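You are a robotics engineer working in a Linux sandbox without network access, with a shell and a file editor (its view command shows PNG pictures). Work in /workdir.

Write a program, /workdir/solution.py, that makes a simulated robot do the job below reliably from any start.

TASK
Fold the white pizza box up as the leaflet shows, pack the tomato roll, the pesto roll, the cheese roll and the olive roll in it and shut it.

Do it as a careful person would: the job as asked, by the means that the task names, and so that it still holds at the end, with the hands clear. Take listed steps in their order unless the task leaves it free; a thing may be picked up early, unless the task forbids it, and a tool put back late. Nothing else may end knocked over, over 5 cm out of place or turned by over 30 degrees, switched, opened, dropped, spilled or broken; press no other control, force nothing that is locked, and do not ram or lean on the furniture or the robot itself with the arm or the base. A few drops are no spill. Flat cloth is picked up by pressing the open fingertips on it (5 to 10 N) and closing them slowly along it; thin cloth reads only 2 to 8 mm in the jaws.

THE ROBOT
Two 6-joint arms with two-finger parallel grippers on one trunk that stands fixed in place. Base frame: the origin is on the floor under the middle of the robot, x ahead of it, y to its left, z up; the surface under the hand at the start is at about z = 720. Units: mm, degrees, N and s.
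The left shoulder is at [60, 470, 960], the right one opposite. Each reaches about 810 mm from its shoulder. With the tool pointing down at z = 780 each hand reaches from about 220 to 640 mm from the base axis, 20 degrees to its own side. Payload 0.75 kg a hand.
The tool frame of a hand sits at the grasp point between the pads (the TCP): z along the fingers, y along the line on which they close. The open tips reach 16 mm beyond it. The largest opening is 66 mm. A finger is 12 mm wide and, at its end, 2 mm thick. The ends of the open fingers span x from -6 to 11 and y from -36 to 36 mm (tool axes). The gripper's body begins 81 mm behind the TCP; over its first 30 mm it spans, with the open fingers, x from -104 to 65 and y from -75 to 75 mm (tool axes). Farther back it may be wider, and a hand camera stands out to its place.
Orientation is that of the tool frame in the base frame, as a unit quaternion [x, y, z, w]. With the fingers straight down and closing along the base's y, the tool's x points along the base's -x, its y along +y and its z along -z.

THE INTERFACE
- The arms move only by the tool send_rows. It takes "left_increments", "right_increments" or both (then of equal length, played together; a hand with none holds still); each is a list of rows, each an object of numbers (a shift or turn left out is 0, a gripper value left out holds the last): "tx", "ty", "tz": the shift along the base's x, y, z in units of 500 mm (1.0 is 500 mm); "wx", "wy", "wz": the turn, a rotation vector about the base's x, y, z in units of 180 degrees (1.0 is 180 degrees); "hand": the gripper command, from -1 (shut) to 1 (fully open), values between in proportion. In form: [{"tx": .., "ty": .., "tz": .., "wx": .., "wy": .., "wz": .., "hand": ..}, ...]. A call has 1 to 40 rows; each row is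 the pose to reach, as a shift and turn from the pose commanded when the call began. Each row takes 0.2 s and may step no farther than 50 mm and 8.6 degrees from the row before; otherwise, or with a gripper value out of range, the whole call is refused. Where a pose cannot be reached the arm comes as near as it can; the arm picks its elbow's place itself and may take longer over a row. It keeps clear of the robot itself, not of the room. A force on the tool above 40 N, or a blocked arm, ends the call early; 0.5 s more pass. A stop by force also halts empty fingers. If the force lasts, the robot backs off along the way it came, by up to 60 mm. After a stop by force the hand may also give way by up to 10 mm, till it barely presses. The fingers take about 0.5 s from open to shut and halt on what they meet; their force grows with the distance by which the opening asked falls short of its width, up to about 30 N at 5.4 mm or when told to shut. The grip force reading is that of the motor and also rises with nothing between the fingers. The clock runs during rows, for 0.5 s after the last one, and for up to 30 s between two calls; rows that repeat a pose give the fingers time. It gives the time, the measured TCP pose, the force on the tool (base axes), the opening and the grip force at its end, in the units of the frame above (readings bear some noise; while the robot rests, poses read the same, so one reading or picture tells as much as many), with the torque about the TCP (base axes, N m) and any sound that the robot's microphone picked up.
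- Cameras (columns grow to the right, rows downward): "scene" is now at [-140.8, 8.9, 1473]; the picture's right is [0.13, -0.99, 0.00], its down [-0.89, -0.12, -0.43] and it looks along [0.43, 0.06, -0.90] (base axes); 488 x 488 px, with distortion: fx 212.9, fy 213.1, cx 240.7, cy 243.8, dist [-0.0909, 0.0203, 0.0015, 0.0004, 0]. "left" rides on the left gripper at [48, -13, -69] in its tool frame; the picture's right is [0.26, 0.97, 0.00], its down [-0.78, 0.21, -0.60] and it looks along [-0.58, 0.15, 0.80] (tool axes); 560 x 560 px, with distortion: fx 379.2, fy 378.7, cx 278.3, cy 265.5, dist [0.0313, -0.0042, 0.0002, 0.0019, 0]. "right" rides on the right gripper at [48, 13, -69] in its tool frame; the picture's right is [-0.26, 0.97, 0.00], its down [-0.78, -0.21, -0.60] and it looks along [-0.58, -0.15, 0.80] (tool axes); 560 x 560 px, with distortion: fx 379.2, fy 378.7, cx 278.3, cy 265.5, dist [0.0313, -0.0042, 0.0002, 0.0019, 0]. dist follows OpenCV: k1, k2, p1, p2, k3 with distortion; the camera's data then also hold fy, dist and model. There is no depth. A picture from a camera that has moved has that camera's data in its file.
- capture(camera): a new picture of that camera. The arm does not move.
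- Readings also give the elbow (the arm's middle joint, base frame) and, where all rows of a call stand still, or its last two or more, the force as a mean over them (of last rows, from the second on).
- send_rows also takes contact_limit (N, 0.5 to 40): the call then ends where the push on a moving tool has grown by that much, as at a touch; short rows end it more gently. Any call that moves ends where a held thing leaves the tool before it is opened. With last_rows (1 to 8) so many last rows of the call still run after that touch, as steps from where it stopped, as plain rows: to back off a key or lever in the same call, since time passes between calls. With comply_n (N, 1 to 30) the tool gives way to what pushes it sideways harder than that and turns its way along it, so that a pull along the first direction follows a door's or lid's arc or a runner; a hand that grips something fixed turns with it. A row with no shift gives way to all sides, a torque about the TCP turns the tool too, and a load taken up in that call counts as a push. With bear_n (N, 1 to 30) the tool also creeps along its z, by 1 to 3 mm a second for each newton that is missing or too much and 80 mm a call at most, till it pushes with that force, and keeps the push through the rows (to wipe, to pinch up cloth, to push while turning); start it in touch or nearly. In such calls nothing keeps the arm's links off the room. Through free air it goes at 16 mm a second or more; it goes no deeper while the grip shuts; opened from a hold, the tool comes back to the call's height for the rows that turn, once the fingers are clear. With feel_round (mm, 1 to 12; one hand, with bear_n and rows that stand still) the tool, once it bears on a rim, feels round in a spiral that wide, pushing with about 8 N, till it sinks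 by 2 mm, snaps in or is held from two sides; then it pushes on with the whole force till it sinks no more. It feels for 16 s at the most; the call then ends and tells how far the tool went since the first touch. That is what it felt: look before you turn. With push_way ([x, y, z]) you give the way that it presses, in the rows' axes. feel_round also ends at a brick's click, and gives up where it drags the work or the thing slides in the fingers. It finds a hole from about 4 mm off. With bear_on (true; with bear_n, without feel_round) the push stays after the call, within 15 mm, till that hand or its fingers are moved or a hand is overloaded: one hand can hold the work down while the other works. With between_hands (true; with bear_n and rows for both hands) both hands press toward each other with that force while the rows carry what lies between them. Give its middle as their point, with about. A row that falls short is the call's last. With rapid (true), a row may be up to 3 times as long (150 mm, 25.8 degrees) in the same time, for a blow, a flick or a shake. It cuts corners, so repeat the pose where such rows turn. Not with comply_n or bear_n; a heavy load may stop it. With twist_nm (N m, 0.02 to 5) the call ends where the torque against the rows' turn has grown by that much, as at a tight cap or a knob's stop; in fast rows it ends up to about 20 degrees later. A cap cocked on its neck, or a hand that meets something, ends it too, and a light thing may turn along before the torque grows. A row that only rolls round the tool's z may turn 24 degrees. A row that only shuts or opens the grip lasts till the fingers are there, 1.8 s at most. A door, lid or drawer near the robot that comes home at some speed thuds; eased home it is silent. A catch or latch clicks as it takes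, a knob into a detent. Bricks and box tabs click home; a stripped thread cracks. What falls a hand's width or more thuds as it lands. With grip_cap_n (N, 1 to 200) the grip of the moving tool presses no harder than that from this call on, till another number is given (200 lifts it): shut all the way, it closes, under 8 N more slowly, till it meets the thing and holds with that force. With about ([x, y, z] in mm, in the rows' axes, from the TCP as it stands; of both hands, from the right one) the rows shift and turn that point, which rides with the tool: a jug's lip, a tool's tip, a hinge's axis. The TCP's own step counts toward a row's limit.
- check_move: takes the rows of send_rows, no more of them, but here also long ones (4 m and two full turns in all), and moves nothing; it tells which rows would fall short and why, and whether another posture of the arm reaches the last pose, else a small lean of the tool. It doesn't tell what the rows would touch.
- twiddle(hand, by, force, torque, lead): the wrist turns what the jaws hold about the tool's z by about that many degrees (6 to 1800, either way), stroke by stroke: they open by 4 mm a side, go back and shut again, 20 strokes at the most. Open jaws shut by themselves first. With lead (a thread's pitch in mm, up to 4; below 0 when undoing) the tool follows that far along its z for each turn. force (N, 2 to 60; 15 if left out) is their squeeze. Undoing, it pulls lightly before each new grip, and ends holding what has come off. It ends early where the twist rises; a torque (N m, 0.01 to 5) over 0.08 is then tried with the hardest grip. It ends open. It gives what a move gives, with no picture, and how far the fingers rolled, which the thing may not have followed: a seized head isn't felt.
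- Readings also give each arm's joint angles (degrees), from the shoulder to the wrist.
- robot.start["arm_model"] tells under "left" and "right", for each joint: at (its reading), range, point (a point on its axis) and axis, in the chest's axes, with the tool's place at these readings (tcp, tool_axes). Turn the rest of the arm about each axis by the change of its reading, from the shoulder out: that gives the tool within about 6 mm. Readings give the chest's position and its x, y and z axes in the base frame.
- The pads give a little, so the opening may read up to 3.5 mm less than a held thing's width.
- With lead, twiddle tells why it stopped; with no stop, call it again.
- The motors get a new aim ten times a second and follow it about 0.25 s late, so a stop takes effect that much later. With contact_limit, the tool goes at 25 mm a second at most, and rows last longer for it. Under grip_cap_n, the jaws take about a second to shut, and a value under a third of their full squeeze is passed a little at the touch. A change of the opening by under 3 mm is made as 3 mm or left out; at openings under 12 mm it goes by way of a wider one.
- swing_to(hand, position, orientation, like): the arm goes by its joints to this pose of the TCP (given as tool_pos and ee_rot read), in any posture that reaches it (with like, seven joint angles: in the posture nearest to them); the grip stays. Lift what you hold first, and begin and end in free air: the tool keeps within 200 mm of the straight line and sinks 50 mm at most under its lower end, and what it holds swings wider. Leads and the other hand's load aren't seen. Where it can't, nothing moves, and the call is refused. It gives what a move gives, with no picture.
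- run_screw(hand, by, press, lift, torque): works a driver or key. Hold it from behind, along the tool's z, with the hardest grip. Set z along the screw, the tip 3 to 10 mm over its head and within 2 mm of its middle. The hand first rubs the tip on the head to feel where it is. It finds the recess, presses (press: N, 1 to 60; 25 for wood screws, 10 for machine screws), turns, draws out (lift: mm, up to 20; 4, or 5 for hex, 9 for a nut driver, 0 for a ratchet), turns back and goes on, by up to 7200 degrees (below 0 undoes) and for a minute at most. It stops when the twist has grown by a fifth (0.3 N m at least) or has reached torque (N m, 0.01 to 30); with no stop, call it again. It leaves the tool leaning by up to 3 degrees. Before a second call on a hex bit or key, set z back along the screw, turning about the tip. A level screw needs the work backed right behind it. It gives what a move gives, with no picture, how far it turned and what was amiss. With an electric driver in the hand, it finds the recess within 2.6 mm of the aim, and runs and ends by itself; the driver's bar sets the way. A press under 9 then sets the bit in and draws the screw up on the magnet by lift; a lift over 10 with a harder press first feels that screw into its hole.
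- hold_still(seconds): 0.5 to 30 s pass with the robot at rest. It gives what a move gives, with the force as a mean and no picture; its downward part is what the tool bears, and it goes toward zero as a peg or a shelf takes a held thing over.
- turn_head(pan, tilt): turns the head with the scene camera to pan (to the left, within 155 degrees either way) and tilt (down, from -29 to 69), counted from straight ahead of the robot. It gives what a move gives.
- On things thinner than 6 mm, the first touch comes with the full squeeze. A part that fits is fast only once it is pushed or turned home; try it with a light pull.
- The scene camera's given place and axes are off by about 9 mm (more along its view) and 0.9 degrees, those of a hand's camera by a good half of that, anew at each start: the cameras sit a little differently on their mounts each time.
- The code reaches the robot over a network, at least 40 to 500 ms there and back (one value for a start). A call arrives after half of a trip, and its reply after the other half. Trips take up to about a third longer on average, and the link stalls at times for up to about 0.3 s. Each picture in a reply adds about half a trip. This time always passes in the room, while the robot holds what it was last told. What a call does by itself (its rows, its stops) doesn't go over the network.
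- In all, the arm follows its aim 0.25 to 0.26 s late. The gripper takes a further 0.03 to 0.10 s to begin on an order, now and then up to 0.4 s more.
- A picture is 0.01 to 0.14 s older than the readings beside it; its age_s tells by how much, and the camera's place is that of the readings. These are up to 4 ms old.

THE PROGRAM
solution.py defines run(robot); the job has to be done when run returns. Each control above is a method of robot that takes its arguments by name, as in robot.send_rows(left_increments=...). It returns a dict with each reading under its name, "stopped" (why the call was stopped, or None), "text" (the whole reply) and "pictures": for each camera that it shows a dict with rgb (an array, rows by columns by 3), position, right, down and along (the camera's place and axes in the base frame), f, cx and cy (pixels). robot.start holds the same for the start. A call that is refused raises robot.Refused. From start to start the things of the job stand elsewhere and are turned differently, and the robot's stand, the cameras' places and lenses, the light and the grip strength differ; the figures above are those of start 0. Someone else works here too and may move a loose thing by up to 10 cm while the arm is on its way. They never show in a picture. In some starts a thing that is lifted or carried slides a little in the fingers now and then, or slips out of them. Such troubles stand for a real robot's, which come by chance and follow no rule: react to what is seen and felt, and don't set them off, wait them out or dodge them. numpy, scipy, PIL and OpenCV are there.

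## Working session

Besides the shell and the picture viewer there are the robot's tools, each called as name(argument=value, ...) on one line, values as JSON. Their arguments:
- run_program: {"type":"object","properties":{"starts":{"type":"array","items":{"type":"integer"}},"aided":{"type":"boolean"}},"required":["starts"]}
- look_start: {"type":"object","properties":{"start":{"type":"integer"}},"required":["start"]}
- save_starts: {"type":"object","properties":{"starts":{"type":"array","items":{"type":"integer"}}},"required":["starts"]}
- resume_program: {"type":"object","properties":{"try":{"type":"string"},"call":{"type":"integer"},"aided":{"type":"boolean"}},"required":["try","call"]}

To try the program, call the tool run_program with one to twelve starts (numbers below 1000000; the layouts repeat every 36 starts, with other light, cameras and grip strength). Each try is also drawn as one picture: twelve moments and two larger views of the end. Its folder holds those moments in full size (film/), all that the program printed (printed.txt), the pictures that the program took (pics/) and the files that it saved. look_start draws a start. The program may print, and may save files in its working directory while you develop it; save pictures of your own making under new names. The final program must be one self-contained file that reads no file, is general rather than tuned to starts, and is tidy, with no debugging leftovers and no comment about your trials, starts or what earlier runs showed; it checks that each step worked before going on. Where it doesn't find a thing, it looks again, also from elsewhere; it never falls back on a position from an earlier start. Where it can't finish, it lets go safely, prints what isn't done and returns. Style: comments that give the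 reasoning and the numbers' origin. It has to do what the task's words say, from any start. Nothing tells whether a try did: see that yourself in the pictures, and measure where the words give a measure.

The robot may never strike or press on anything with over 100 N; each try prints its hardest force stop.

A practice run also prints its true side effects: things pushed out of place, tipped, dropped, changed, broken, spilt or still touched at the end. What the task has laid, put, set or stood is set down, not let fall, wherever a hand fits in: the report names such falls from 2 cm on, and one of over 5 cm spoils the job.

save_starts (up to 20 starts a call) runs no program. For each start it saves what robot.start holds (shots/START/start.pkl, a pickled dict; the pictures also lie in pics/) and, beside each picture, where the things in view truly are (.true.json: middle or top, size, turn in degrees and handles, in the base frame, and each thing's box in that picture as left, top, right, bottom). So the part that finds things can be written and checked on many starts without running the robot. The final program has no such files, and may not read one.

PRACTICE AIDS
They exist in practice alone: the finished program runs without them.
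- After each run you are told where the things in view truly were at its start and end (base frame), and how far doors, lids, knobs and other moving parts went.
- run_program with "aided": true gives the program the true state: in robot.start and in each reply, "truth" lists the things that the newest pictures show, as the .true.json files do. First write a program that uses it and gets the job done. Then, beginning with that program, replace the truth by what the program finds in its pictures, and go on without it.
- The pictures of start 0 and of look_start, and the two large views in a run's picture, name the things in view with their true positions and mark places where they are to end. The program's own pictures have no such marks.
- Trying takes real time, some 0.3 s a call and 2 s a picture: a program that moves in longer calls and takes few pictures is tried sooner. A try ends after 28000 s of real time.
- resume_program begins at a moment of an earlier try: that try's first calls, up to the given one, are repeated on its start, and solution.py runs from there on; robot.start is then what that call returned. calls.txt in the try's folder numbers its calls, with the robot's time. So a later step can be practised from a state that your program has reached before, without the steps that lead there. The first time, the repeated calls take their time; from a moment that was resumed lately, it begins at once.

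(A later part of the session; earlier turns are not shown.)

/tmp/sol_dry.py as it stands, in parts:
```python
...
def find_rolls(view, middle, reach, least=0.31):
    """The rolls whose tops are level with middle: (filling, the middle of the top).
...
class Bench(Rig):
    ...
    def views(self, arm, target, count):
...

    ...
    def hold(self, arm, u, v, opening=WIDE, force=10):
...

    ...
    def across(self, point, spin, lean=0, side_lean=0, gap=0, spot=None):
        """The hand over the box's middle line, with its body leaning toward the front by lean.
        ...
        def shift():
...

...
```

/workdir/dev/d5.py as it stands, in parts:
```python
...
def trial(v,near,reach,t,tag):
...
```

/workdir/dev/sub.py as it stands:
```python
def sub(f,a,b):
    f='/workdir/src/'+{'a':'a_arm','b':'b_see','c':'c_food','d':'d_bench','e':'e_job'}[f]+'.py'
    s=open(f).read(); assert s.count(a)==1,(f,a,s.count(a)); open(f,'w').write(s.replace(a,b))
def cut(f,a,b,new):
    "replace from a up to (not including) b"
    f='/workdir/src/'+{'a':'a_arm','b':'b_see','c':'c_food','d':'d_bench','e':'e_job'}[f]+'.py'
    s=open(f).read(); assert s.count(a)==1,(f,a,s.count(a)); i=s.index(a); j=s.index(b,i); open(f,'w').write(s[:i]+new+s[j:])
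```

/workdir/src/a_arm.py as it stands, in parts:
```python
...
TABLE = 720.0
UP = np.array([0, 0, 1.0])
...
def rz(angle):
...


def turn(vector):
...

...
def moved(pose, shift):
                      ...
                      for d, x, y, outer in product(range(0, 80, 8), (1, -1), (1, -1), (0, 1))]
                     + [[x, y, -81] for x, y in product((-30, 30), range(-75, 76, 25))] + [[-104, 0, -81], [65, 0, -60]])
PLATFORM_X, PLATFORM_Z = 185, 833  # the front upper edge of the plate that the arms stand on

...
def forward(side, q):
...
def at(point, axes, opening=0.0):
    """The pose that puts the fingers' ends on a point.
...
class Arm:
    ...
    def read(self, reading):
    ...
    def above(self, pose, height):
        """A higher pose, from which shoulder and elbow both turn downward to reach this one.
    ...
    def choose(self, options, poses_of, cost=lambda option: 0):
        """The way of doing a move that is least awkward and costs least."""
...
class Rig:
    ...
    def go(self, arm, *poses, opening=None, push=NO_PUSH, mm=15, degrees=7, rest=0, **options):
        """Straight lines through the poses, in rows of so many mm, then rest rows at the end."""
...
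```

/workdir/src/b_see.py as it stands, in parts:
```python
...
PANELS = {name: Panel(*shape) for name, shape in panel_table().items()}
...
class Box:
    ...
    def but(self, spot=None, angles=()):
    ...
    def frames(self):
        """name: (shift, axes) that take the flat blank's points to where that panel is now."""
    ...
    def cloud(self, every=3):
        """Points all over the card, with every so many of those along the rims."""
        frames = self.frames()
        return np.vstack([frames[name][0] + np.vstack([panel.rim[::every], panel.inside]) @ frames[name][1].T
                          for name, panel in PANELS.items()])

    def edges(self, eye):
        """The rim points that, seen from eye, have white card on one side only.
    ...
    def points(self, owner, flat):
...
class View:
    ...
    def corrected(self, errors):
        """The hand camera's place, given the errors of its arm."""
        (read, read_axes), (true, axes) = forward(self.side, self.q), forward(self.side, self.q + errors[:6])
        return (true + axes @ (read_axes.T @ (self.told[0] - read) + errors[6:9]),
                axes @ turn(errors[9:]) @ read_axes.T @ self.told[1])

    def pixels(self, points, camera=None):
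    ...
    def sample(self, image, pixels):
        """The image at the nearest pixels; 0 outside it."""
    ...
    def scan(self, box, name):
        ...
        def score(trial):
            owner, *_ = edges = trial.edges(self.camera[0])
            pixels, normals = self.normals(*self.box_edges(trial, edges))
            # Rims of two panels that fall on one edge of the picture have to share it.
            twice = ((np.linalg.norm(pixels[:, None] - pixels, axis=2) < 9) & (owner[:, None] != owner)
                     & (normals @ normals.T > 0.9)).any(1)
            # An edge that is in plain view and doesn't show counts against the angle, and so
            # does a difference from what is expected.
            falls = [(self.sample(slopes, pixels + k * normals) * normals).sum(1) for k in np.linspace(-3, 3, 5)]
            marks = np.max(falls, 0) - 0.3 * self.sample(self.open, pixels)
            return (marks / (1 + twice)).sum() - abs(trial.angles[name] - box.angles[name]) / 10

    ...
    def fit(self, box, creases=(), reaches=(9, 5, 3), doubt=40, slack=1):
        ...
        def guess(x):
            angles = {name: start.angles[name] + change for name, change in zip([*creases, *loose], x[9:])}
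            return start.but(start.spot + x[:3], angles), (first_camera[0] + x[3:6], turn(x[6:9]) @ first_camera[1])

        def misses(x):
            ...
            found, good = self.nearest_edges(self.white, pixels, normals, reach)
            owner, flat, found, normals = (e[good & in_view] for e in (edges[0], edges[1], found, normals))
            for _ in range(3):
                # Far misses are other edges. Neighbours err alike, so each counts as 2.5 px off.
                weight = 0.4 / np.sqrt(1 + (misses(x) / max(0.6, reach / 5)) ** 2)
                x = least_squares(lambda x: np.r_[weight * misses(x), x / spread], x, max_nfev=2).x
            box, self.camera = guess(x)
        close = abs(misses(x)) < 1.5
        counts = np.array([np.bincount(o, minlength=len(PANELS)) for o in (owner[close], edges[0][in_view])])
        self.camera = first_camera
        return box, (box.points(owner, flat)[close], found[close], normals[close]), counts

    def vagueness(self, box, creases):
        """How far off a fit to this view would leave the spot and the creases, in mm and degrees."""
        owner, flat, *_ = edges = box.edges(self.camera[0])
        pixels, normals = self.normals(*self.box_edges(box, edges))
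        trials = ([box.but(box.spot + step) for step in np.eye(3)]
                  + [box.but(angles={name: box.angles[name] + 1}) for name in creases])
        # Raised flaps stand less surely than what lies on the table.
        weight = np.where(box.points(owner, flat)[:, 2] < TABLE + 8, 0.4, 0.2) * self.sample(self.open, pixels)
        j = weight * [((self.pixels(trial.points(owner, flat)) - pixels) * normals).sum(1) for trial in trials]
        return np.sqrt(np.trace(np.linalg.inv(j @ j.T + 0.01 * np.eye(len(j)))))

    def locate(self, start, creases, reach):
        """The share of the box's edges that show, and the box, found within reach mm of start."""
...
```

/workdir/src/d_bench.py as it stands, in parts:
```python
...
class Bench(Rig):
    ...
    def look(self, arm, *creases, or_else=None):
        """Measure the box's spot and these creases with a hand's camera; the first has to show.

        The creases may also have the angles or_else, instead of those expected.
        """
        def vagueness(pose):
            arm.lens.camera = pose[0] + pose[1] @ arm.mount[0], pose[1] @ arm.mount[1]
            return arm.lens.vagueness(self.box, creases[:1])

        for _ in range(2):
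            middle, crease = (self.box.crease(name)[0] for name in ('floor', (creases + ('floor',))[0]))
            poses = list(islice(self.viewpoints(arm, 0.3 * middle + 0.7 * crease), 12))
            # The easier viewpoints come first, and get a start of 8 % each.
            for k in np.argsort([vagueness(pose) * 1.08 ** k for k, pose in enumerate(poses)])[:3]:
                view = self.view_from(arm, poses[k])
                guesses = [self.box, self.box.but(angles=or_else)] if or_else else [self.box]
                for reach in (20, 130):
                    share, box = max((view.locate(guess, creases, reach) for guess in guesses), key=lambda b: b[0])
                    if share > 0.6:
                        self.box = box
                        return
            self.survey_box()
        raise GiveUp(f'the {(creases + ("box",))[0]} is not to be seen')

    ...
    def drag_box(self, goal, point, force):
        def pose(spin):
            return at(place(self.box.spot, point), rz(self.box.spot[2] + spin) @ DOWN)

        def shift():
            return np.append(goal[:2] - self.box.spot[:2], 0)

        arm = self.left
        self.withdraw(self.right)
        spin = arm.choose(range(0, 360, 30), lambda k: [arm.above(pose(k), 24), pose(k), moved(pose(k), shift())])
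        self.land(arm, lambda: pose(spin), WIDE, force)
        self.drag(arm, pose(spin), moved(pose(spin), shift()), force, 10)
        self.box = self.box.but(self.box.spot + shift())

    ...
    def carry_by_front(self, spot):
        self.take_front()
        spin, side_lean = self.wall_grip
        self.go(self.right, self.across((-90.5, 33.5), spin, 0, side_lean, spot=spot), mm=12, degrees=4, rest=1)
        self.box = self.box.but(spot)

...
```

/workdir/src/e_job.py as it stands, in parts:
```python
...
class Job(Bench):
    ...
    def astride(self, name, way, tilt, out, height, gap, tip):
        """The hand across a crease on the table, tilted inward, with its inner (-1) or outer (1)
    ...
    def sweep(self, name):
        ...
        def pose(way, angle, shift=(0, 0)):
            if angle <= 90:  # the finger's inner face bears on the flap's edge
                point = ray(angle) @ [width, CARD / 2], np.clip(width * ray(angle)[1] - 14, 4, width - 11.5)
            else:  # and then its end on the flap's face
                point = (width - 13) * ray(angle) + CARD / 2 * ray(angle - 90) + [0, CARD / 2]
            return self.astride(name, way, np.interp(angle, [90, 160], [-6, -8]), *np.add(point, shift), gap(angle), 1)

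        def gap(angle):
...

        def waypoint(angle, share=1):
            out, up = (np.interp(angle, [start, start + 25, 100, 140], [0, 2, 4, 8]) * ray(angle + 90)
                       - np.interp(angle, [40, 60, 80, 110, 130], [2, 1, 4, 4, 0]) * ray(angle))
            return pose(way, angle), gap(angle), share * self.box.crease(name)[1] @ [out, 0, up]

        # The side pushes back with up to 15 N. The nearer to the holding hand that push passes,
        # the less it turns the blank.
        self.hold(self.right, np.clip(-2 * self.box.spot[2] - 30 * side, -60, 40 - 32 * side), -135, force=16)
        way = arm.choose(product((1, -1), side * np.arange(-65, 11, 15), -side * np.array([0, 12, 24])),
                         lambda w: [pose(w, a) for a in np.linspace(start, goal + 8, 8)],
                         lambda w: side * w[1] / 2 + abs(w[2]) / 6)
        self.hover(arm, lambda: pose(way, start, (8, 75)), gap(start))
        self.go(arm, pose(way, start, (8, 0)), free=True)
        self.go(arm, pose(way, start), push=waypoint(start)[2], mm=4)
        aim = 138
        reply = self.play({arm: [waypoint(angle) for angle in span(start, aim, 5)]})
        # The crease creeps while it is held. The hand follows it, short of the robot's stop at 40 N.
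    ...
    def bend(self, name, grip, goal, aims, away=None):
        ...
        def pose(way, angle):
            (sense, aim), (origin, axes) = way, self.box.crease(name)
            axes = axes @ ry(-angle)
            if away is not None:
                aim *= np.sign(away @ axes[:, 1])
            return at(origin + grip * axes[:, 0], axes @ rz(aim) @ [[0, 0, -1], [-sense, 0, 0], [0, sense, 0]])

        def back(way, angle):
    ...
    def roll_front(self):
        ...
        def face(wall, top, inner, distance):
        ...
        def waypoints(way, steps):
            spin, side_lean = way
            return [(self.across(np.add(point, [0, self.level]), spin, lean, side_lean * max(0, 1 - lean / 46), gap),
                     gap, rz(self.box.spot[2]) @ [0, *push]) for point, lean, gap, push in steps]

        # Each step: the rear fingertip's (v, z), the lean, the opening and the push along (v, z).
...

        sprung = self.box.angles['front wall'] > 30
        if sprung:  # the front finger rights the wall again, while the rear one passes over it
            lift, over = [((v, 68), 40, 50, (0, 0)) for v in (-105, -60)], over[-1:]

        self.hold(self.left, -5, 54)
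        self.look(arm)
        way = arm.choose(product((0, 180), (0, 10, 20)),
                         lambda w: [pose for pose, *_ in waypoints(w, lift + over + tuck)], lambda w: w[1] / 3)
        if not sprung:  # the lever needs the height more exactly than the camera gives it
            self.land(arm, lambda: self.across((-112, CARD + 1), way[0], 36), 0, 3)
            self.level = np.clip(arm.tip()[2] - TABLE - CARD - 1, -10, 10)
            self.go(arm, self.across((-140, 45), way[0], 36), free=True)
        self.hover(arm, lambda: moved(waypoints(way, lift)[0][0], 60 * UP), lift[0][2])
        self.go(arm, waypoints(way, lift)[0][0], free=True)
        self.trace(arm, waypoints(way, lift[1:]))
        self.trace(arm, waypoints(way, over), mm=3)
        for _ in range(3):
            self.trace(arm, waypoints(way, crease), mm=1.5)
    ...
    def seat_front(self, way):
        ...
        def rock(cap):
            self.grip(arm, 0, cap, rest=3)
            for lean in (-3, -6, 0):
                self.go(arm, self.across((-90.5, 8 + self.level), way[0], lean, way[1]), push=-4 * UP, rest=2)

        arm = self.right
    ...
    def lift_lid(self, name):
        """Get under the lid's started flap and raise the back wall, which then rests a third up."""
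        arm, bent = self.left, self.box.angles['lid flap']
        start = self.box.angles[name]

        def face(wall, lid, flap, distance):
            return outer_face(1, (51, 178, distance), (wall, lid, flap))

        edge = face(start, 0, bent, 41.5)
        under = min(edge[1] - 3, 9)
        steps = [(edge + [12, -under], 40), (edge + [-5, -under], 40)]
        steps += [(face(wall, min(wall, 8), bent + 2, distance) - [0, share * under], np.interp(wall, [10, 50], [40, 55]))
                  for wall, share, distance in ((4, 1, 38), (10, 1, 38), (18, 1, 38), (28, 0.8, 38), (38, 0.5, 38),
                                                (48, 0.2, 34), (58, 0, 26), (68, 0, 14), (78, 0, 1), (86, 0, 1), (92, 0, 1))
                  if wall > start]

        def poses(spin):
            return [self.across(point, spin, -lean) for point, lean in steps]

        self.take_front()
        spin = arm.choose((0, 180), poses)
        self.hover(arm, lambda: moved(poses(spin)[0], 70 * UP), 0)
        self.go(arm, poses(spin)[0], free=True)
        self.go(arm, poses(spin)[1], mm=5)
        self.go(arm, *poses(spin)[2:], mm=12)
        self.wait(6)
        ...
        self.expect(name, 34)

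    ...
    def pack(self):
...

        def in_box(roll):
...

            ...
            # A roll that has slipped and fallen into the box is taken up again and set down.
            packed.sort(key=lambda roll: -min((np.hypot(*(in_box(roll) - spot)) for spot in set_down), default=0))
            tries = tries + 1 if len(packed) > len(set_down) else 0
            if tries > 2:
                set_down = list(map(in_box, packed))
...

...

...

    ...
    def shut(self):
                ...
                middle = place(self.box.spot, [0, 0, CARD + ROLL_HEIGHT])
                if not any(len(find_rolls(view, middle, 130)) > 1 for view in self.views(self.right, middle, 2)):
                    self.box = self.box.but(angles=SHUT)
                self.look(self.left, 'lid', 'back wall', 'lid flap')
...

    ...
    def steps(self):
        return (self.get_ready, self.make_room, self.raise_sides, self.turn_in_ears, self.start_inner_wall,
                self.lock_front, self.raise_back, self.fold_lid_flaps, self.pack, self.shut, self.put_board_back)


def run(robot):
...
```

```bash
cd /workdir; python3 - <<'E'
exec(open('/workdir/dev/sub.py').read())
sub('a',"range(-75, 76, 25))] + [[-104, 0, -81], [65, 0, -60]])","range(-75, 76, 25))]\n                     + [[-104, 0, -81], [65, 0, -60]])")
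sub('b',"""        return np.vstack([frames[name][0] + np.vstack([panel.rim[::every], panel.inside]) @ frames[name][1].T
                          for name, panel in PANELS.items()])""",
"""        return np.vstack([frames[name][0] + np.r_[panel.rim[::every], panel.inside] @ frames[name][1].T
                          for name, panel in PANELS.items()])""")
sub('b',"""        (read, read_axes), (true, axes) = forward(self.side, self.q), forward(self.side, self.q + errors[:6])
""","""        read, read_axes = forward(self.side, self.q)
        true, axes = forward(self.side, self.q + errors[:6])
""")
sub('b',"""            falls = [(self.sample(slopes, pixels + k * normals) * normals).sum(1) for k in np.linspace(-3, 3, 5)]
""","""            falls = [(self.sample(slopes, pixels + k * normals) * normals).sum(1)
                     for k in np.linspace(-3, 3, 5)]
""")
sub('b',"""            return start.but(start.spot + x[:3], angles), (first_camera[0] + x[3:6], turn(x[6:9]) @ first_camera[1])
""","""            camera = first_camera[0] + x[3:6], turn(x[6:9]) @ first_camera[1]
            return start.but(start.spot + x[:3], angles), camera
""")
sub('b',"""        counts = np.array([np.bincount(o, minlength=len(PANELS)) for o in (owner[close], edges[0][in_view])])
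""","""        counts = [np.bincount(o, minlength=len(PANELS)) for o in (owner[close], edges[0][in_view])]
""")
sub('b',"""        weight = np.where(box.points(owner, flat)[:, 2] < TABLE + 8, 0.4, 0.2) * self.sample(self.open, pixels)
        j = weight * [((self.pixels(trial.points(owner, flat)) - pixels) * normals).sum(1) for trial in trials]
""","""        weight = np.where(box.points(owner, flat)[:, 2] < TABLE + 8, 0.4, 0.2)
        j = [((self.pixels(trial.points(owner, flat)) - pixels) * normals).sum(1) for trial in trials]
        j = weight * self.sample(self.open, pixels) * j
""")
sub('d',"""                    share, box = max((view.locate(guess, creases, reach) for guess in guesses), key=lambda b: b[0])
""","""                    fits = [view.locate(guess, creases, reach) for guess in guesses]
                    share, box = max(fits, key=lambda b: b[0])
""")
sub('d',"""        spin = arm.choose(range(0, 360, 30), lambda k: [arm.above(pose(k), 24), pose(k), moved(pose(k), shift())])
""","""        spin = arm.choose(range(0, 360, 30),
                          lambda k: [arm.above(pose(k), 24), pose(k), moved(pose(k), shift())])
""")
sub('d',"""        self.go(self.right, self.across((-90.5, 33.5), spin, 0, side_lean, spot=spot), mm=12, degrees=4, rest=1)
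""","""        pose = self.across((-90.5, 33.5), spin, 0, side_lean, spot=spot)
        self.go(self.right, pose, mm=12, degrees=4, rest=1)
""")
sub('e',"""            return self.astride(name, way, np.interp(angle, [90, 160], [-6, -8]), *np.add(point, shift), gap(angle), 1)
""","""            tilt = np.interp(angle, [90, 160], [-6, -8])
            return self.astride(name, way, tilt, *np.add(point, shift), gap(angle), 1)
""")
sub('e',"""        self.hold(self.right, np.clip(-2 * self.box.spot[2] - 30 * side, -60, 40 - 32 * side), -135, force=16)
""","""        u = np.clip(-2 * self.box.spot[2] - 30 * side, -60, 40 - 32 * side)
        self.hold(self.right, u, -135, force=16)
""")
sub('e',"""            return at(origin + grip * axes[:, 0], axes @ rz(aim) @ [[0, 0, -1], [-sense, 0, 0], [0, sense, 0]])
""","""            tool = axes @ rz(aim) @ [[0, 0, -1], [-sense, 0, 0], [0, sense, 0]]
            return at(origin + grip * axes[:, 0], tool)
""")
sub('e',"""            spin, side_lean = way
            return [(self.across(np.add(point, [0, self.level]), spin, lean, side_lean * max(0, 1 - lean / 46), gap),
                     gap, rz(self.box.spot[2]) @ [0, *push]) for point, lean, gap, push in steps]
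""","""            spin, side_lean = way
            return [(self.across((v, z + self.level), spin, lean, side_lean * max(0, 1 - lean / 46), gap),
                     gap, rz(self.box.spot[2]) @ [0, *push]) for (v, z), lean, gap, push in steps]
""")
sub('e',"""                         lambda w: [pose for pose, *_ in waypoints(w, lift + over + tuck)], lambda w: w[1] / 3)
""","""                         lambda w: [pose for pose, *_ in waypoints(w, lift + over + tuck)],
                         lambda w: w[1] / 3)
""")
sub('e',"""                self.go(arm, self.across((-90.5, 8 + self.level), way[0], lean, way[1]), push=-4 * UP, rest=2)
""","""                pose = self.across((-90.5, 8 + self.level), way[0], lean, way[1])
                self.go(arm, pose, push=-4 * UP, rest=2)
""")
cut('e',"        steps += [(face(wall, min(wall, 8), bent + 2, distance) - [0, share * under]","\n        def poses(spin):",
"""        for wall, share, distance in ((4, 1, 38), (10, 1, 38), (18, 1, 38), (28, 0.8, 38), (38, 0.5, 38),
                                      (48, 0.2, 34), (58, 0, 26), (68, 0, 14), (78, 0, 1), (86, 0, 1),
                                      (92, 0, 1)):
            if wall > start:
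                point = face(wall, min(wall, 8), bent + 2, distance) - [0, share * under]
                steps.append((point, np.interp(wall, [10, 50], [40, 55])))
""")
sub('e',"""            packed.sort(key=lambda roll: -min((np.hypot(*(in_box(roll) - spot)) for spot in set_down), default=0))
""","""            packed.sort(key=lambda roll: -min((np.hypot(*(in_box(roll) - spot)) for spot in set_down),
                                              default=0))
""")
sub('e',"""                if not any(len(find_rolls(view, middle, 130)) > 1 for view in self.views(self.right, middle, 2)):
""","""                views = self.views(self.right, middle, 2)
                if not any(len(find_rolls(view, middle, 130)) > 1 for view in views):
""")
sub('e',"""        return (self.get_ready, self.make_room, self.raise_sides, self.turn_in_ears, self.start_inner_wall,
                self.lock_front, self.raise_back, self.fold_lid_flaps, self.pack, self.shut, self.put_board_back)
""","""        return (self.get_ready, self.make_room, self.raise_sides, self.turn_in_ears,
                self.start_inner_wall, self.lock_front, self.raise_back, self.fold_lid_flaps,
                self.pack, self.shut, self.put_board_back)
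""")
E
awk 'length>108 {print FILENAME":"FNR": "$0}' src/*.py; grep -n "counts" src/*.py; X=xq dev/mk; P=2 dev/dryall; cat /tmp/dry.out
```

```text
src/a_arm.py:257:        """After a stop the robot counts its rows from where the arm is."""
src/a_arm.py:410:            # Card that gives way between the fingers counts as lost too; the fold goes on.
src/b_see.py:221:        """The way in which the image falls; every clear edge counts the same, as about 1."""
src/b_see.py:279:            # An edge that is in plain view and doesn't show counts against the angle, and so
src/b_see.py:319:                # Far misses are other edges. Neighbours err alike, so each counts as 2.5 px off.
src/b_see.py:324:        counts = [np.bincount(o, minlength=len(PANELS)) for o in (owner[close], edges[0][in_view])]
src/b_see.py:326:        return box, (box.points(owner, flat)[close], found[close], normals[close]), counts
src/c_food.py:19:    # It is redder than the table. Whatever is less red than most of the picture counts as table.
src/d_bench.py:152:                box, (points, pixels, normals), counts = view.fit(box, (), (20, 10, 5, 3), 3, 15)
src/d_bench.py:154:                if flat.sum() > 40 and counts[0].sum() > 0.5 * counts[1].sum():
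src/d_bench.py:235:        # The push counts from the height at which the fingers have come to rest.
src/e_job.py:19:    attempt = 0  # counts the repeats of a stroke
26:  survey_box(F1) survey_board(F1)DRY WARN few views right 6
done
```

run_program(starts=[2016,2019,2022,2024,2028,2031,2034,2037,2040,2042,2046,2049])

```text
start 2016: the program ran to its end; ended at 1376 s after 653 calls; force stops 2, the hardest at 45 N; side effects: none; picture: runs/119_start2016/film.png
truly, at the start (base frame, mm): white pizza box middle [465.0, 350.0, 721.0], turned 6.0 degrees; tomato roll middle [543.0, -3.0, 742.0], turned -38.0 degrees; white pizza box inside top [465.0, 351.0, 723.0], turned 6.0 degrees; pesto roll middle [472.0, 52.0, 742.0], turned 42.0 degrees; cheese roll middle [484.0, -79.0, 742.0], turned 122.0 degrees; olive roll middle [413.0, -23.0, 742.0], turned -158.0 degrees; serving board middle [478.0, -13.0, 726.0], turned -38.0 degrees; white pizza box left front ear middle [353.0, 218.0, 721.0], turned to -0.0 degrees (shut 90.0, open 0.0); white pizza box left side middle [341.0, 337.0, 721.0], turned to 0.0 degrees (shut 90.0, open 0.0); white pizza box front wall middle [477.0, 230.0, 721.0], turned to -0.0 degrees (shut 90.0, open 0.0); white pizza box wall top middle [480.0, 202.0, 721.0], turned to -0.0 degrees (shut 90.0, open 0.0); white pizza box inner wall middle [483.0, 173.0, 721.0], turned to -0.0 degrees (shut 90.0, open 0.0); white pizza box left back ear middle [330.0, 456.0, 721.0], turned to 0.0 degrees (shut 90.0, open 0.0); white pizza box right front ear middle [601.0, 243.0, 721.0], turned to -0.0 degrees (shut 90.0, open 0.0); white pizza box back wall middle [453.0, 469.0, 721.0], turned to -0.0 degrees (shut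 90.0, open 0.0); white pizza box right side middle [589.0, 362.0, 721.0], turned to 0.0 degrees (shut 90.0, open 0.0)
truly, at the end (base frame, mm): white pizza box middle [419.0, 257.0, 721.0], turned -1.0 degrees; white pizza box back wall middle [421.0, 352.0, 747.0], turned to 87.6 degrees (shut 90.0, open 0.0); white pizza box lid middle [419.0, 264.0, 769.0], turned to 94.5 degrees (shut 90.0, open 0.0); white pizza box left lid wing middle [324.0, 264.0, 749.0], turned to 88.0 degrees (shut 90.0, open 0.0); white pizza box left side middle [320.0, 260.0, 747.0], turned to 89.6 degrees (shut 90.0, open 0.0); white pizza box right lid wing middle [514.0, 259.0, 749.0], turned to 88.0 degrees (shut 90.0, open 0.0); white pizza box right side middle [518.0, 255.0, 747.0], turned to 89.6 degrees (shut 90.0, open 0.0); white pizza box wall top middle [417.0, 166.0, 773.0], turned to 87.2 degrees (shut 90.0, open 0.0); white pizza box left front ear middle [347.0, 168.0, 747.0], turned to 89.6 degrees (shut 90.0, open 0.0); white pizza box lid flap middle [417.0, 175.0, 745.0], turned to 85.3 degrees (shut 90.0, open 0.0); white pizza box inner wall middle [417.0, 170.0, 748.0], turned to 92.0 degrees (shut 90.0, open 0.0); white pizza box front wall middle [417.0, 163.0, 747.0], turned to 89.4 degrees (shut 90.0, open 0.0)
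truly, parts that move: white pizza box left front ear turns from 90 (shut) to 0 (open) degrees: -0 at the start, -16.7 to 154 on the way, 89.6 at the end; white pizza box left side turns from 90 (shut) to 0 (open) degrees: 0 at the start, 0 to 143.5 on the way, 89.6 at the end; white pizza box front wall turns from 90 (shut) to 0 (open) degrees: -0 at the start, -1.8 to 90.5 on the way, 89.4 at the end; white pizza box wall top turns from 90 (shut) to 0 (open) degrees: -0 at the start, -0.1 to 97.5 on the way, 87.2 at the end; white pizza box inner wall turns from 90 (shut) to 0 (open) degrees: -0 at the start, -0 to 109.2 on the way, 92 at the end; white pizza box left back ear turns from 90 (shut) to 0 (open) degrees: 0 at the start, -17 to 155.3 on the way, 89.5 at the end; white pizza box right front ear turns from 90 (shut) to 0 (open) degrees: -0 at the start, -30 to 149.3 on the way, 89.6 at the end; white pizza box back wall turns from 90 (shut) to 0 (open) degrees: -0 at the start, -0.9 to 90.5 on the way, 87.6 at the end
END

start 2019: the program ran to its end; ended at 1299 s after 698 calls; force stops 2, the hardest at 49 N; side effects: none; picture: runs/119_start2019/film.png
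truly, at the start (base frame, mm): white pizza box middle [356.0, 199.0, 721.0], turned -27.0 degrees; tomato roll middle [274.0, -241.0, 742.0], turned 101.0 degrees; white pizza box inside top [357.0, 200.0, 723.0], turned -27.0 degrees; pesto roll middle [291.0, -329.0, 742.0], turned -179.0 degrees; cheese roll middle [368.0, -223.0, 742.0], turned -99.0 degrees; olive roll middle [386.0, -311.0, 742.0], turned -19.0 degrees; white pizza box right front ear middle [412.0, 35.0, 721.0], turned to -0.0 degrees (shut 90.0, open 0.0); white pizza box inner wall middle [275.0, 42.0, 721.0], turned to -0.0 degrees (shut 90.0, open 0.0); white pizza box wall top middle [288.0, 67.0, 721.0], turned to -0.0 degrees (shut 90.0, open 0.0); white pizza box front wall middle [301.0, 92.0, 721.0], turned to -0.0 degrees (shut 90.0, open 0.0); white pizza box right side middle [467.0, 142.0, 721.0], turned to 0.0 degrees (shut 90.0, open 0.0); serving board middle [330.0, -276.0, 726.0], turned 101.0 degrees; white pizza box left side middle [245.0, 256.0, 721.0], turned to 0.0 degrees (shut 90.0, open 0.0); white pizza box right back ear middle [521.0, 248.0, 721.0], turned to 0.0 degrees (shut 90.0, open 0.0); white pizza box back wall middle [411.0, 305.0, 721.0], turned to -0.0 degrees (shut 90.0, open 0.0); teal gym shorts middle [659.0, -324.0, 754.0], its own corners (two of the hem, then the upper outer ends) [[613.0, -314.0, 721.0], [622.0, -443.0, 721.0], [726.0, -443.0, 725.0], [752.0, -294.0, 722.0]], the middle of its top edge [679.0, -400.0, 721.0], 18% lying open
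truly, at the end (base frame, mm): white pizza box middle [427.0, 11.0, 721.0], turned -1.0 degrees; serving board middle [330.0, -276.0, 726.0], turned 101.0 degrees; teal gym shorts middle [659.0, -324.0, 754.0], its own corners (two of the hem, then the upper outer ends) [[613.0, -314.0, 721.0], [622.0, -443.0, 721.0], [726.0, -443.0, 725.0], [752.0, -294.0, 722.0]], the middle of its top edge [679.0, -400.0, 721.0], 18% lying open
truly, parts that move: white pizza box right front ear turns from 90 (shut) to 0 (open) degrees: -0 at the start, -31.8 to 154.6 on the way, 89.6 at the end; white pizza box inner wall turns from 90 (shut) to 0 (open) degrees: -0 at the start, -0 to 109.3 on the way, 90.8 at the end; white pizza box wall top turns from 90 (shut) to 0 (open) degrees: -0 at the start, -0.2 to 97.8 on the way, 88.4 at the end; white pizza box front wall turns from 90 (shut) to 0 (open) degrees: -0 at the start, -1.5 to 90.7 on the way, 89.4 at the end; white pizza box right side turns from 90 (shut) to 0 (open) degrees: 0 at the start, 0 to 149.2 on the way, 89.5 at the end; white pizza box left side turns from 90 (shut) to 0 (open) degrees: 0 at the start, 0 to 145.2 on the way, 89.5 at the end; white pizza box right back ear turns from 90 (shut) to 0 (open) degrees: 0 at the start, -32.3 to 155.3 on the way, 91.2 at the end; white pizza box back wall turns from 90 (shut) to 0 (open) degrees: -0 at the start, -0.7 to 90.5 on the way, 90 at the end
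END

start 2022: the program ran to its end; ended at 1147 s after 595 calls; force stops 3, the hardest at 48 N; side effects: none; picture: runs/119_start2022/film.png
truly, at the start (base frame, mm): white pizza box middle [422.0, 221.0, 721.0], turned 16.0 degrees; tomato roll middle [261.0, -94.0, 742.0], turned 93.0 degrees; white pizza box inside top [422.0, 222.0, 723.0], turned 16.0 degrees; pesto roll middle [265.0, -184.0, 742.0], turned 173.0 degrees; cheese roll middle [357.0, -90.0, 742.0], turned -107.0 degrees; olive roll middle [361.0, -180.0, 742.0], turned -27.0 degrees; white pizza box left front ear middle [337.0, 70.0, 721.0], turned to -0.0 degrees (shut 90.0, open 0.0); white pizza box left side middle [303.0, 185.0, 721.0], turned to 0.0 degrees (shut 90.0, open 0.0); serving board middle [311.0, -137.0, 726.0], turned 93.0 degrees; white pizza box front wall middle [456.0, 106.0, 721.0], turned to -0.0 degrees (shut 90.0, open 0.0); white pizza box wall top middle [464.0, 78.0, 721.0], turned to -0.0 degrees (shut 90.0, open 0.0); white pizza box inner wall middle [472.0, 51.0, 721.0], turned to -0.0 degrees (shut 90.0, open 0.0); white pizza box left back ear middle [269.0, 300.0, 721.0], turned to 0.0 degrees (shut 90.0, open 0.0); white pizza box back wall middle [388.0, 336.0, 721.0], turned to -0.0 degrees (shut 90.0, open 0.0); white pizza box right front ear middle [576.0, 141.0, 721.0], turned to -0.0 degrees (shut 90.0, open 0.0); white pizza box right side middle [542.0, 256.0, 721.0], turned to 0.0 degrees (shut 90.0, open 0.0)
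truly, at the end (base frame, mm): white pizza box middle [421.0, 105.0, 721.0], turned 0.0 degrees; white pizza box back wall middle [421.0, 200.0, 747.0], turned to 87.6 degrees (shut 90.0, open 0.0); serving board middle [322.0, -145.0, 726.0], turned 92.0 degrees; white pizza box lid middle [421.0, 112.0, 769.0], turned to 94.5 degrees (shut 90.0, open 0.0); white pizza box left lid wing middle [326.0, 110.0, 749.0], turned to 88.4 degrees (shut 90.0, open 0.0)
truly, parts that move: white pizza box left front ear turns from 90 (shut) to 0 (open) degrees: -0 at the start, -27.8 to 150.6 on the way, 89.6 at the end; white pizza box left side turns from 90 (shut) to 0 (open) degrees: 0 at the start, 0 to 147.6 on the way, 89.6 at the end; white pizza box front wall turns from 90 (shut) to 0 (open) degrees: -0 at the start, -1.2 to 90.6 on the way, 89.4 at the end; white pizza box wall top turns from 90 (shut) to 0 (open) degrees: -0 at the start, -0.2 to 97.8 on the way, 88 at the end; white pizza box inner wall turns from 90 (shut) to 0 (open) degrees: -0 at the start, -0 to 109.6 on the way, 91.1 at the end; white pizza box left back ear turns from 90 (shut) to 0 (open) degrees: 0 at the start, -27.8 to 154.7 on the way, 89.5 at the end; white pizza box back wall turns from 90 (shut) to 0 (open) degrees: -0 at the start, -0.9 to 90.5 on the way, 87.6 at the end; white pizza box right front ear turns from 90 (shut) to 0 (open) degrees: -0 at the start, -36.4 to 148.9 on the way, 89.6 at the end
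END

start 2024: the program ran to its end; ended at 852 s after 376 calls; force stops 1, the hardest at 40 N; side effects: roll board was pushed out of place; pizza box is still touched; picture: runs/119_start2024/film.png
truly, at the start (base frame, mm): white pizza box middle [421.0, 351.0, 721.0], turned -11.0 degrees; tomato roll middle [512.0, -45.0, 742.0], turned -7.0 degrees; white pizza box inside top [422.0, 353.0, 723.0], turned -11.0 degrees; pesto roll middle [422.0, -33.0, 742.0], turned 73.0 degrees; cheese roll middle [499.0, -140.0, 742.0], turned 153.0 degrees; olive roll middle [410.0, -128.0, 742.0], turned -127.0 degrees; white pizza box wall top middle [393.0, 205.0, 721.0], turned to -0.0 degrees (shut 90.0, open 0.0); white pizza box front wall middle [398.0, 234.0, 721.0], turned to -0.0 degrees (shut 90.0, open 0.0); white pizza box inner wall middle [387.0, 178.0, 721.0], turned to -0.0 degrees (shut 90.0, open 0.0); white pizza box left front ear middle [276.0, 258.0, 721.0], turned to -0.0 degrees (shut 90.0, open 0.0); white pizza box right front ear middle [520.0, 209.0, 721.0], turned to -0.0 degrees (shut 90.0, open 0.0); white pizza box left side middle [299.0, 375.0, 721.0], turned to 0.0 degrees (shut 90.0, open 0.0); serving board middle [461.0, -86.0, 726.0], turned -7.0 degrees; white pizza box right side middle [544.0, 327.0, 721.0], turned to 0.0 degrees (shut 90.0, open 0.0); white pizza box back wall middle [445.0, 469.0, 721.0], turned to -0.0 degrees (shut 90.0, open 0.0); white pizza box left back ear middle [322.0, 492.0, 721.0], turned to 0.0 degrees (shut 90.0, open 0.0)
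truly, at the end (base frame, mm): white pizza box middle [393.0, 80.0, 721.0], turned -1.0 degrees; tomato roll middle [453.0, -227.0, 742.0], turned -6.0 degrees; white pizza box inside top [393.0, 81.0, 723.0], turned -1.0 degrees; pesto roll middle [364.0, -219.0, 742.0], turned 74.0 degrees; cheese roll middle [444.0, -323.0, 742.0], turned 154.0 degrees; olive roll middle [355.0, -314.0, 742.0], turned -126.0 degrees; white pizza box wall top middle [392.0, -11.0, 773.0], turned to 80.0 degrees (shut 90.0, open 0.0); white pizza box inner wall middle [392.0, -8.0, 749.0], turned to 99.1 degrees (shut 90.0, open 0.0); white pizza box front wall middle [392.0, -15.0, 747.0], turned to 89.5 degrees (shut 90.0, open 0.0); white pizza box back wall middle [395.0, 199.0, 721.0], turned to 0.0 degrees (shut 90.0, open 0.0); white pizza box left back ear middle [324.0, 173.0, 748.0], turned to 87.1 degrees (shut 90.0, open 0.0); white pizza box right back ear middle [465.0, 170.0, 747.0], turned to 88.1 degrees (shut 90.0, open 0.0); white pizza box right front ear middle [462.0, -12.0, 747.0], turned to 89.6 degrees (shut 90.0, open 0.0); white pizza box left side middle [294.0, 81.0, 747.0], turned to 88.8 degrees (shut 90.0, open 0.0); white pizza box right side middle [492.0, 78.0, 747.0], turned to 90.2 degrees (shut 90.0, open 0.0); white pizza box lid middle [397.0, 314.0, 721.0], turned to -0.0 degrees (shut 90.0, open 0.0)
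truly, parts that move: white pizza box wall top turns from 90 (shut) to 0 (open) degrees: -0 at the start, -0.1 to 97.8 on the way, 80 at the end; white pizza box front wall turns from 90 (shut) to 0 (open) degrees: -0 at the start, -1.6 to 90.6 on the way, 89.5 at the end; white pizza box inner wall turns from 90 (shut) to 0 (open) degrees: -0 at the start, -0 to 110 on the way, 99.1 at the end; white pizza box left front ear turns from 90 (shut) to 0 (open) degrees: -0 at the start, -20.4 to 154.6 on the way, 89.6 at the end; white pizza box right front ear turns from 90 (shut) to 0 (open) degrees: -0 at the start, -46.5 to 156.6 on the way, 89.6 at the end; white pizza box left side turns from 90 (shut) to 0 (open) degrees: 0 at the start, 0 to 144.9 on the way, 88.8 at the end; white pizza box right side turns from 90 (shut) to 0 (open) degrees: 0 at the start, 0 to 152.7 on the way, 90.2 at the end; white pizza box back wall turns from 90 (shut) to 0 (open) degrees: -0 at the start, -0.5 to 0.4 on the way, 0 at the end

FAILED 376 GiveUp('the right hand cannot reach [393.   1. 791.]') ['lock_front:1623', 'press_front:1594', 'choose:333']

start 2028: the program ran to its end; ended at 1387 s after 665 calls; force stops 3, the hardest at 50 N; side effects: none; picture: runs/119_start2028/film.png
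truly, at the start (base frame, mm): white pizza box middle [446.0, 328.0, 721.0], turned 4.0 degrees; tomato roll middle [420.0, -83.0, 742.0], turned -173.0 degrees; white pizza box inside top [446.0, 330.0, 723.0], turned 4.0 degrees; pesto roll middle [509.0, -72.0, 742.0], turned -93.0 degrees; cheese roll middle [408.0, 12.0, 742.0], turned -13.0 degrees; olive roll middle [498.0, 23.0, 742.0], turned 67.0 degrees; white pizza box back wall middle [438.0, 448.0, 721.0], turned to -0.0 degrees (shut 90.0, open 0.0); white pizza box right side middle [570.0, 336.0, 721.0], turned to 0.0 degrees (shut 90.0, open 0.0); white pizza box left side middle [321.0, 320.0, 721.0], turned to 0.0 degrees (shut 90.0, open 0.0); white pizza box front wall middle [453.0, 209.0, 721.0], turned to -0.0 degrees (shut 90.0, open 0.0); white pizza box right back ear middle [562.0, 455.0, 721.0], turned to 0.0 degrees (shut 90.0, open 0.0); white pizza box left back ear middle [314.0, 439.0, 721.0], turned to 0.0 degrees (shut 90.0, open 0.0); white pizza box wall top middle [455.0, 180.0, 721.0], turned to -0.0 degrees (shut 90.0, open 0.0); white pizza box right front ear middle [578.0, 217.0, 721.0], turned to -0.0 degrees (shut 90.0, open 0.0); white pizza box left front ear middle [329.0, 200.0, 721.0], turned to -0.0 degrees (shut 90.0, open 0.0); white pizza box inner wall middle [457.0, 152.0, 721.0], turned to -0.0 degrees (shut 90.0, open 0.0)
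truly, at the end (base frame, mm): white pizza box left back ear middle [352.0, 304.0, 747.0], turned to 89.5 degrees (shut 90.0, open 0.0); white pizza box back wall middle [422.0, 308.0, 747.0], turned to 87.6 degrees (shut 90.0, open 0.0); white pizza box lid middle [421.0, 220.0, 769.0], turned to 94.5 degrees (shut 90.0, open 0.0); white pizza box left lid wing middle [326.0, 218.0, 749.0], turned to 88.0 degrees (shut 90.0, open 0.0); white pizza box left side middle [322.0, 214.0, 747.0], turned to 89.6 degrees (shut 90.0, open 0.0); white pizza box right lid wing middle [517.0, 216.0, 749.0], turned to 88.0 degrees (shut 90.0, open 0.0); white pizza box right side middle [520.0, 211.0, 747.0], turned to 89.8 degrees (shut 90.0, open 0.0); white pizza box wall top middle [420.0, 121.0, 773.0], turned to 87.0 degrees (shut 90.0, open 0.0); white pizza box lid flap middle [420.0, 130.0, 745.0], turned to 85.3 degrees (shut 90.0, open 0.0); white pizza box inner wall middle [420.0, 125.0, 748.0], turned to 92.1 degrees (shut 90.0, open 0.0)
truly, parts that move: white pizza box back wall turns from 90 (shut) to 0 (open) degrees: -0 at the start, -0.9 to 90.5 on the way, 87.6 at the end; white pizza box right side turns from 90 (shut) to 0 (open) degrees: 0 at the start, 0 to 149.9 on the way, 89.8 at the end; white pizza box left side turns from 90 (shut) to 0 (open) degrees: 0 at the start, 0 to 145.3 on the way, 89.6 at the end; white pizza box front wall turns from 90 (shut) to 0 (open) degrees: -0 at the start, -0.6 to 90.5 on the way, 89.4 at the end; white pizza box right back ear turns from 90 (shut) to 0 (open) degrees: 0 at the start, -35.6 to 156 on the way, 89.5 at the end; white pizza box left back ear turns from 90 (shut) to 0 (open) degrees: 0 at the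 start, -21.5 to 154.6 on the way, 89.5 at the end; white pizza box wall top turns from 90 (shut) to 0 (open) degrees: -0 at the start, -0.1 to 97.8 on the way, 87 at the end; white pizza box right front ear turns from 90 (shut) to 0 (open) degrees: -0 at the start, -35.2 to 151 on the way, 89.6 at the end
END

start 2031: the program ran to its end; ended at 1244 s after 634 calls; force stops 2, the hardest at 46 N; side effects: none; picture: runs/119_start2031/film.png
truly, at the start (base frame, mm): white pizza box middle [415.0, 216.0, 721.0], turned -30.0 degrees; tomato roll middle [360.0, -187.0, 742.0], turned -176.0 degrees; white pizza box inside top [415.0, 218.0, 723.0], turned -30.0 degrees; pesto roll middle [450.0, -180.0, 742.0], turned -96.0 degrees; cheese roll middle [353.0, -91.0, 742.0], turned -16.0 degrees; olive roll middle [443.0, -85.0, 742.0], turned 64.0 degrees; serving board middle [402.0, -136.0, 726.0], turned -176.0 degrees; white pizza box front wall middle [354.0, 113.0, 721.0], turned to -0.0 degrees (shut 90.0, open 0.0); white pizza box wall top middle [340.0, 88.0, 721.0], turned to -0.0 degrees (shut 90.0, open 0.0); white pizza box inner wall middle [325.0, 64.0, 721.0], turned to -0.0 degrees (shut 90.0, open 0.0); white pizza box left front ear middle [247.0, 176.0, 721.0], turned to -0.0 degrees (shut 90.0, open 0.0); white pizza box left side middle [307.0, 279.0, 721.0], turned to 0.0 degrees (shut 90.0, open 0.0); white pizza box right front ear middle [462.0, 50.0, 721.0], turned to -0.0 degrees (shut 90.0, open 0.0); white pizza box right side middle [522.0, 154.0, 721.0], turned to 0.0 degrees (shut 90.0, open 0.0); white pizza box back wall middle [475.0, 320.0, 721.0], turned to -0.0 degrees (shut 90.0, open 0.0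); white pizza box left back ear middle [367.0, 382.0, 721.0], turned to 0.0 degrees (shut 90.0, open 0.0)
truly, at the end (base frame, mm): white pizza box middle [416.0, 106.0, 721.0], turned -2.0 degrees; white pizza box back wall middle [419.0, 201.0, 747.0], turned to 87.6 degrees (shut 90.0, open 0.0); white pizza box lid middle [417.0, 113.0, 769.0], turned to 94.5 degrees (shut 90.0, open 0.0); white pizza box left lid wing middle [321.0, 113.0, 749.0], turned to 88.0 degrees (shut 90.0, open 0.0)
truly, parts that move: white pizza box front wall turns from 90 (shut) to 0 (open) degrees: -0 at the start, -3.8 to 90.5 on the way, 89.4 at the end; white pizza box wall top turns from 90 (shut) to 0 (open) degrees: -0 at the start, -0.1 to 96.6 on the way, 86.9 at the end; white pizza box inner wall turns from 90 (shut) to 0 (open) degrees: -0 at the start, -0 to 109.2 on the way, 92.3 at the end; white pizza box left front ear turns from 90 (shut) to 0 (open) degrees: -0 at the start, -19.4 to 153.8 on the way, 89.6 at the end; white pizza box left side turns from 90 (shut) to 0 (open) degrees: 0 at the start, 0 to 144.6 on the way, 89.6 at the end; white pizza box right front ear turns from 90 (shut) to 0 (open) degrees: -0 at the start, -28 to 150.1 on the way, 89.6 at the end; white pizza box right side turns from 90 (shut) to 0 (open) degrees: 0 at the start, 0 to 148.1 on the way, 89.6 at the end; white pizza box back wall turns from 90 (shut) to 0 (open) degrees: -0 at the start, -0.4 to 90.5 on the way, 87.6 at the end
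END

start 2034: the program ran to its end; ended at 1425 s after 615 calls; force stops 2, the hardest at 41 N; side effects: none; picture: runs/119_start2034/film.png
truly, at the start (base frame, mm): white pizza box middle [471.0, 305.0, 721.0], turned 34.0 degrees; tomato roll middle [430.0, 16.0, 742.0], turned 36.0 degrees; white pizza box inside top [470.0, 306.0, 723.0], turned 34.0 degrees; pesto roll middle [357.0, -38.0, 742.0], turned 116.0 degrees; cheese roll middle [487.0, -62.0, 742.0], turned -164.0 degrees; olive roll middle [414.0, -115.0, 742.0], turned -84.0 degrees; white pizza box left back ear middle [301.0, 335.0, 721.0], turned to 0.0 degrees (shut 90.0, open 0.0); white pizza box left side middle [367.0, 236.0, 721.0], turned to 0.0 degrees (shut 90.0, open 0.0); white pizza box back wall middle [405.0, 405.0, 721.0], turned to -0.0 degrees (shut 90.0, open 0.0); white pizza box left lid wing middle [244.0, 439.0, 721.0], turned to 0.0 degrees (shut 90.0, open 0.0); serving board middle [422.0, -50.0, 726.0], turned 36.0 degrees; white pizza box lid middle [341.0, 500.0, 721.0], turned to 0.0 degrees (shut 90.0, open 0.0); white pizza box left front ear middle [434.0, 136.0, 721.0], turned to -0.0 degrees (shut 90.0, open 0.0); white pizza box right back ear middle [509.0, 473.0, 721.0], turned to 0.0 degrees (shut 90.0, open 0.0); white pizza box front wall middle [537.0, 205.0, 721.0], turned to -0.0 degrees (shut 90.0, open 0.0); white pizza box right side middle [575.0, 374.0, 721.0], turned to 0.0 degrees (shut 90.0, open 0.0)
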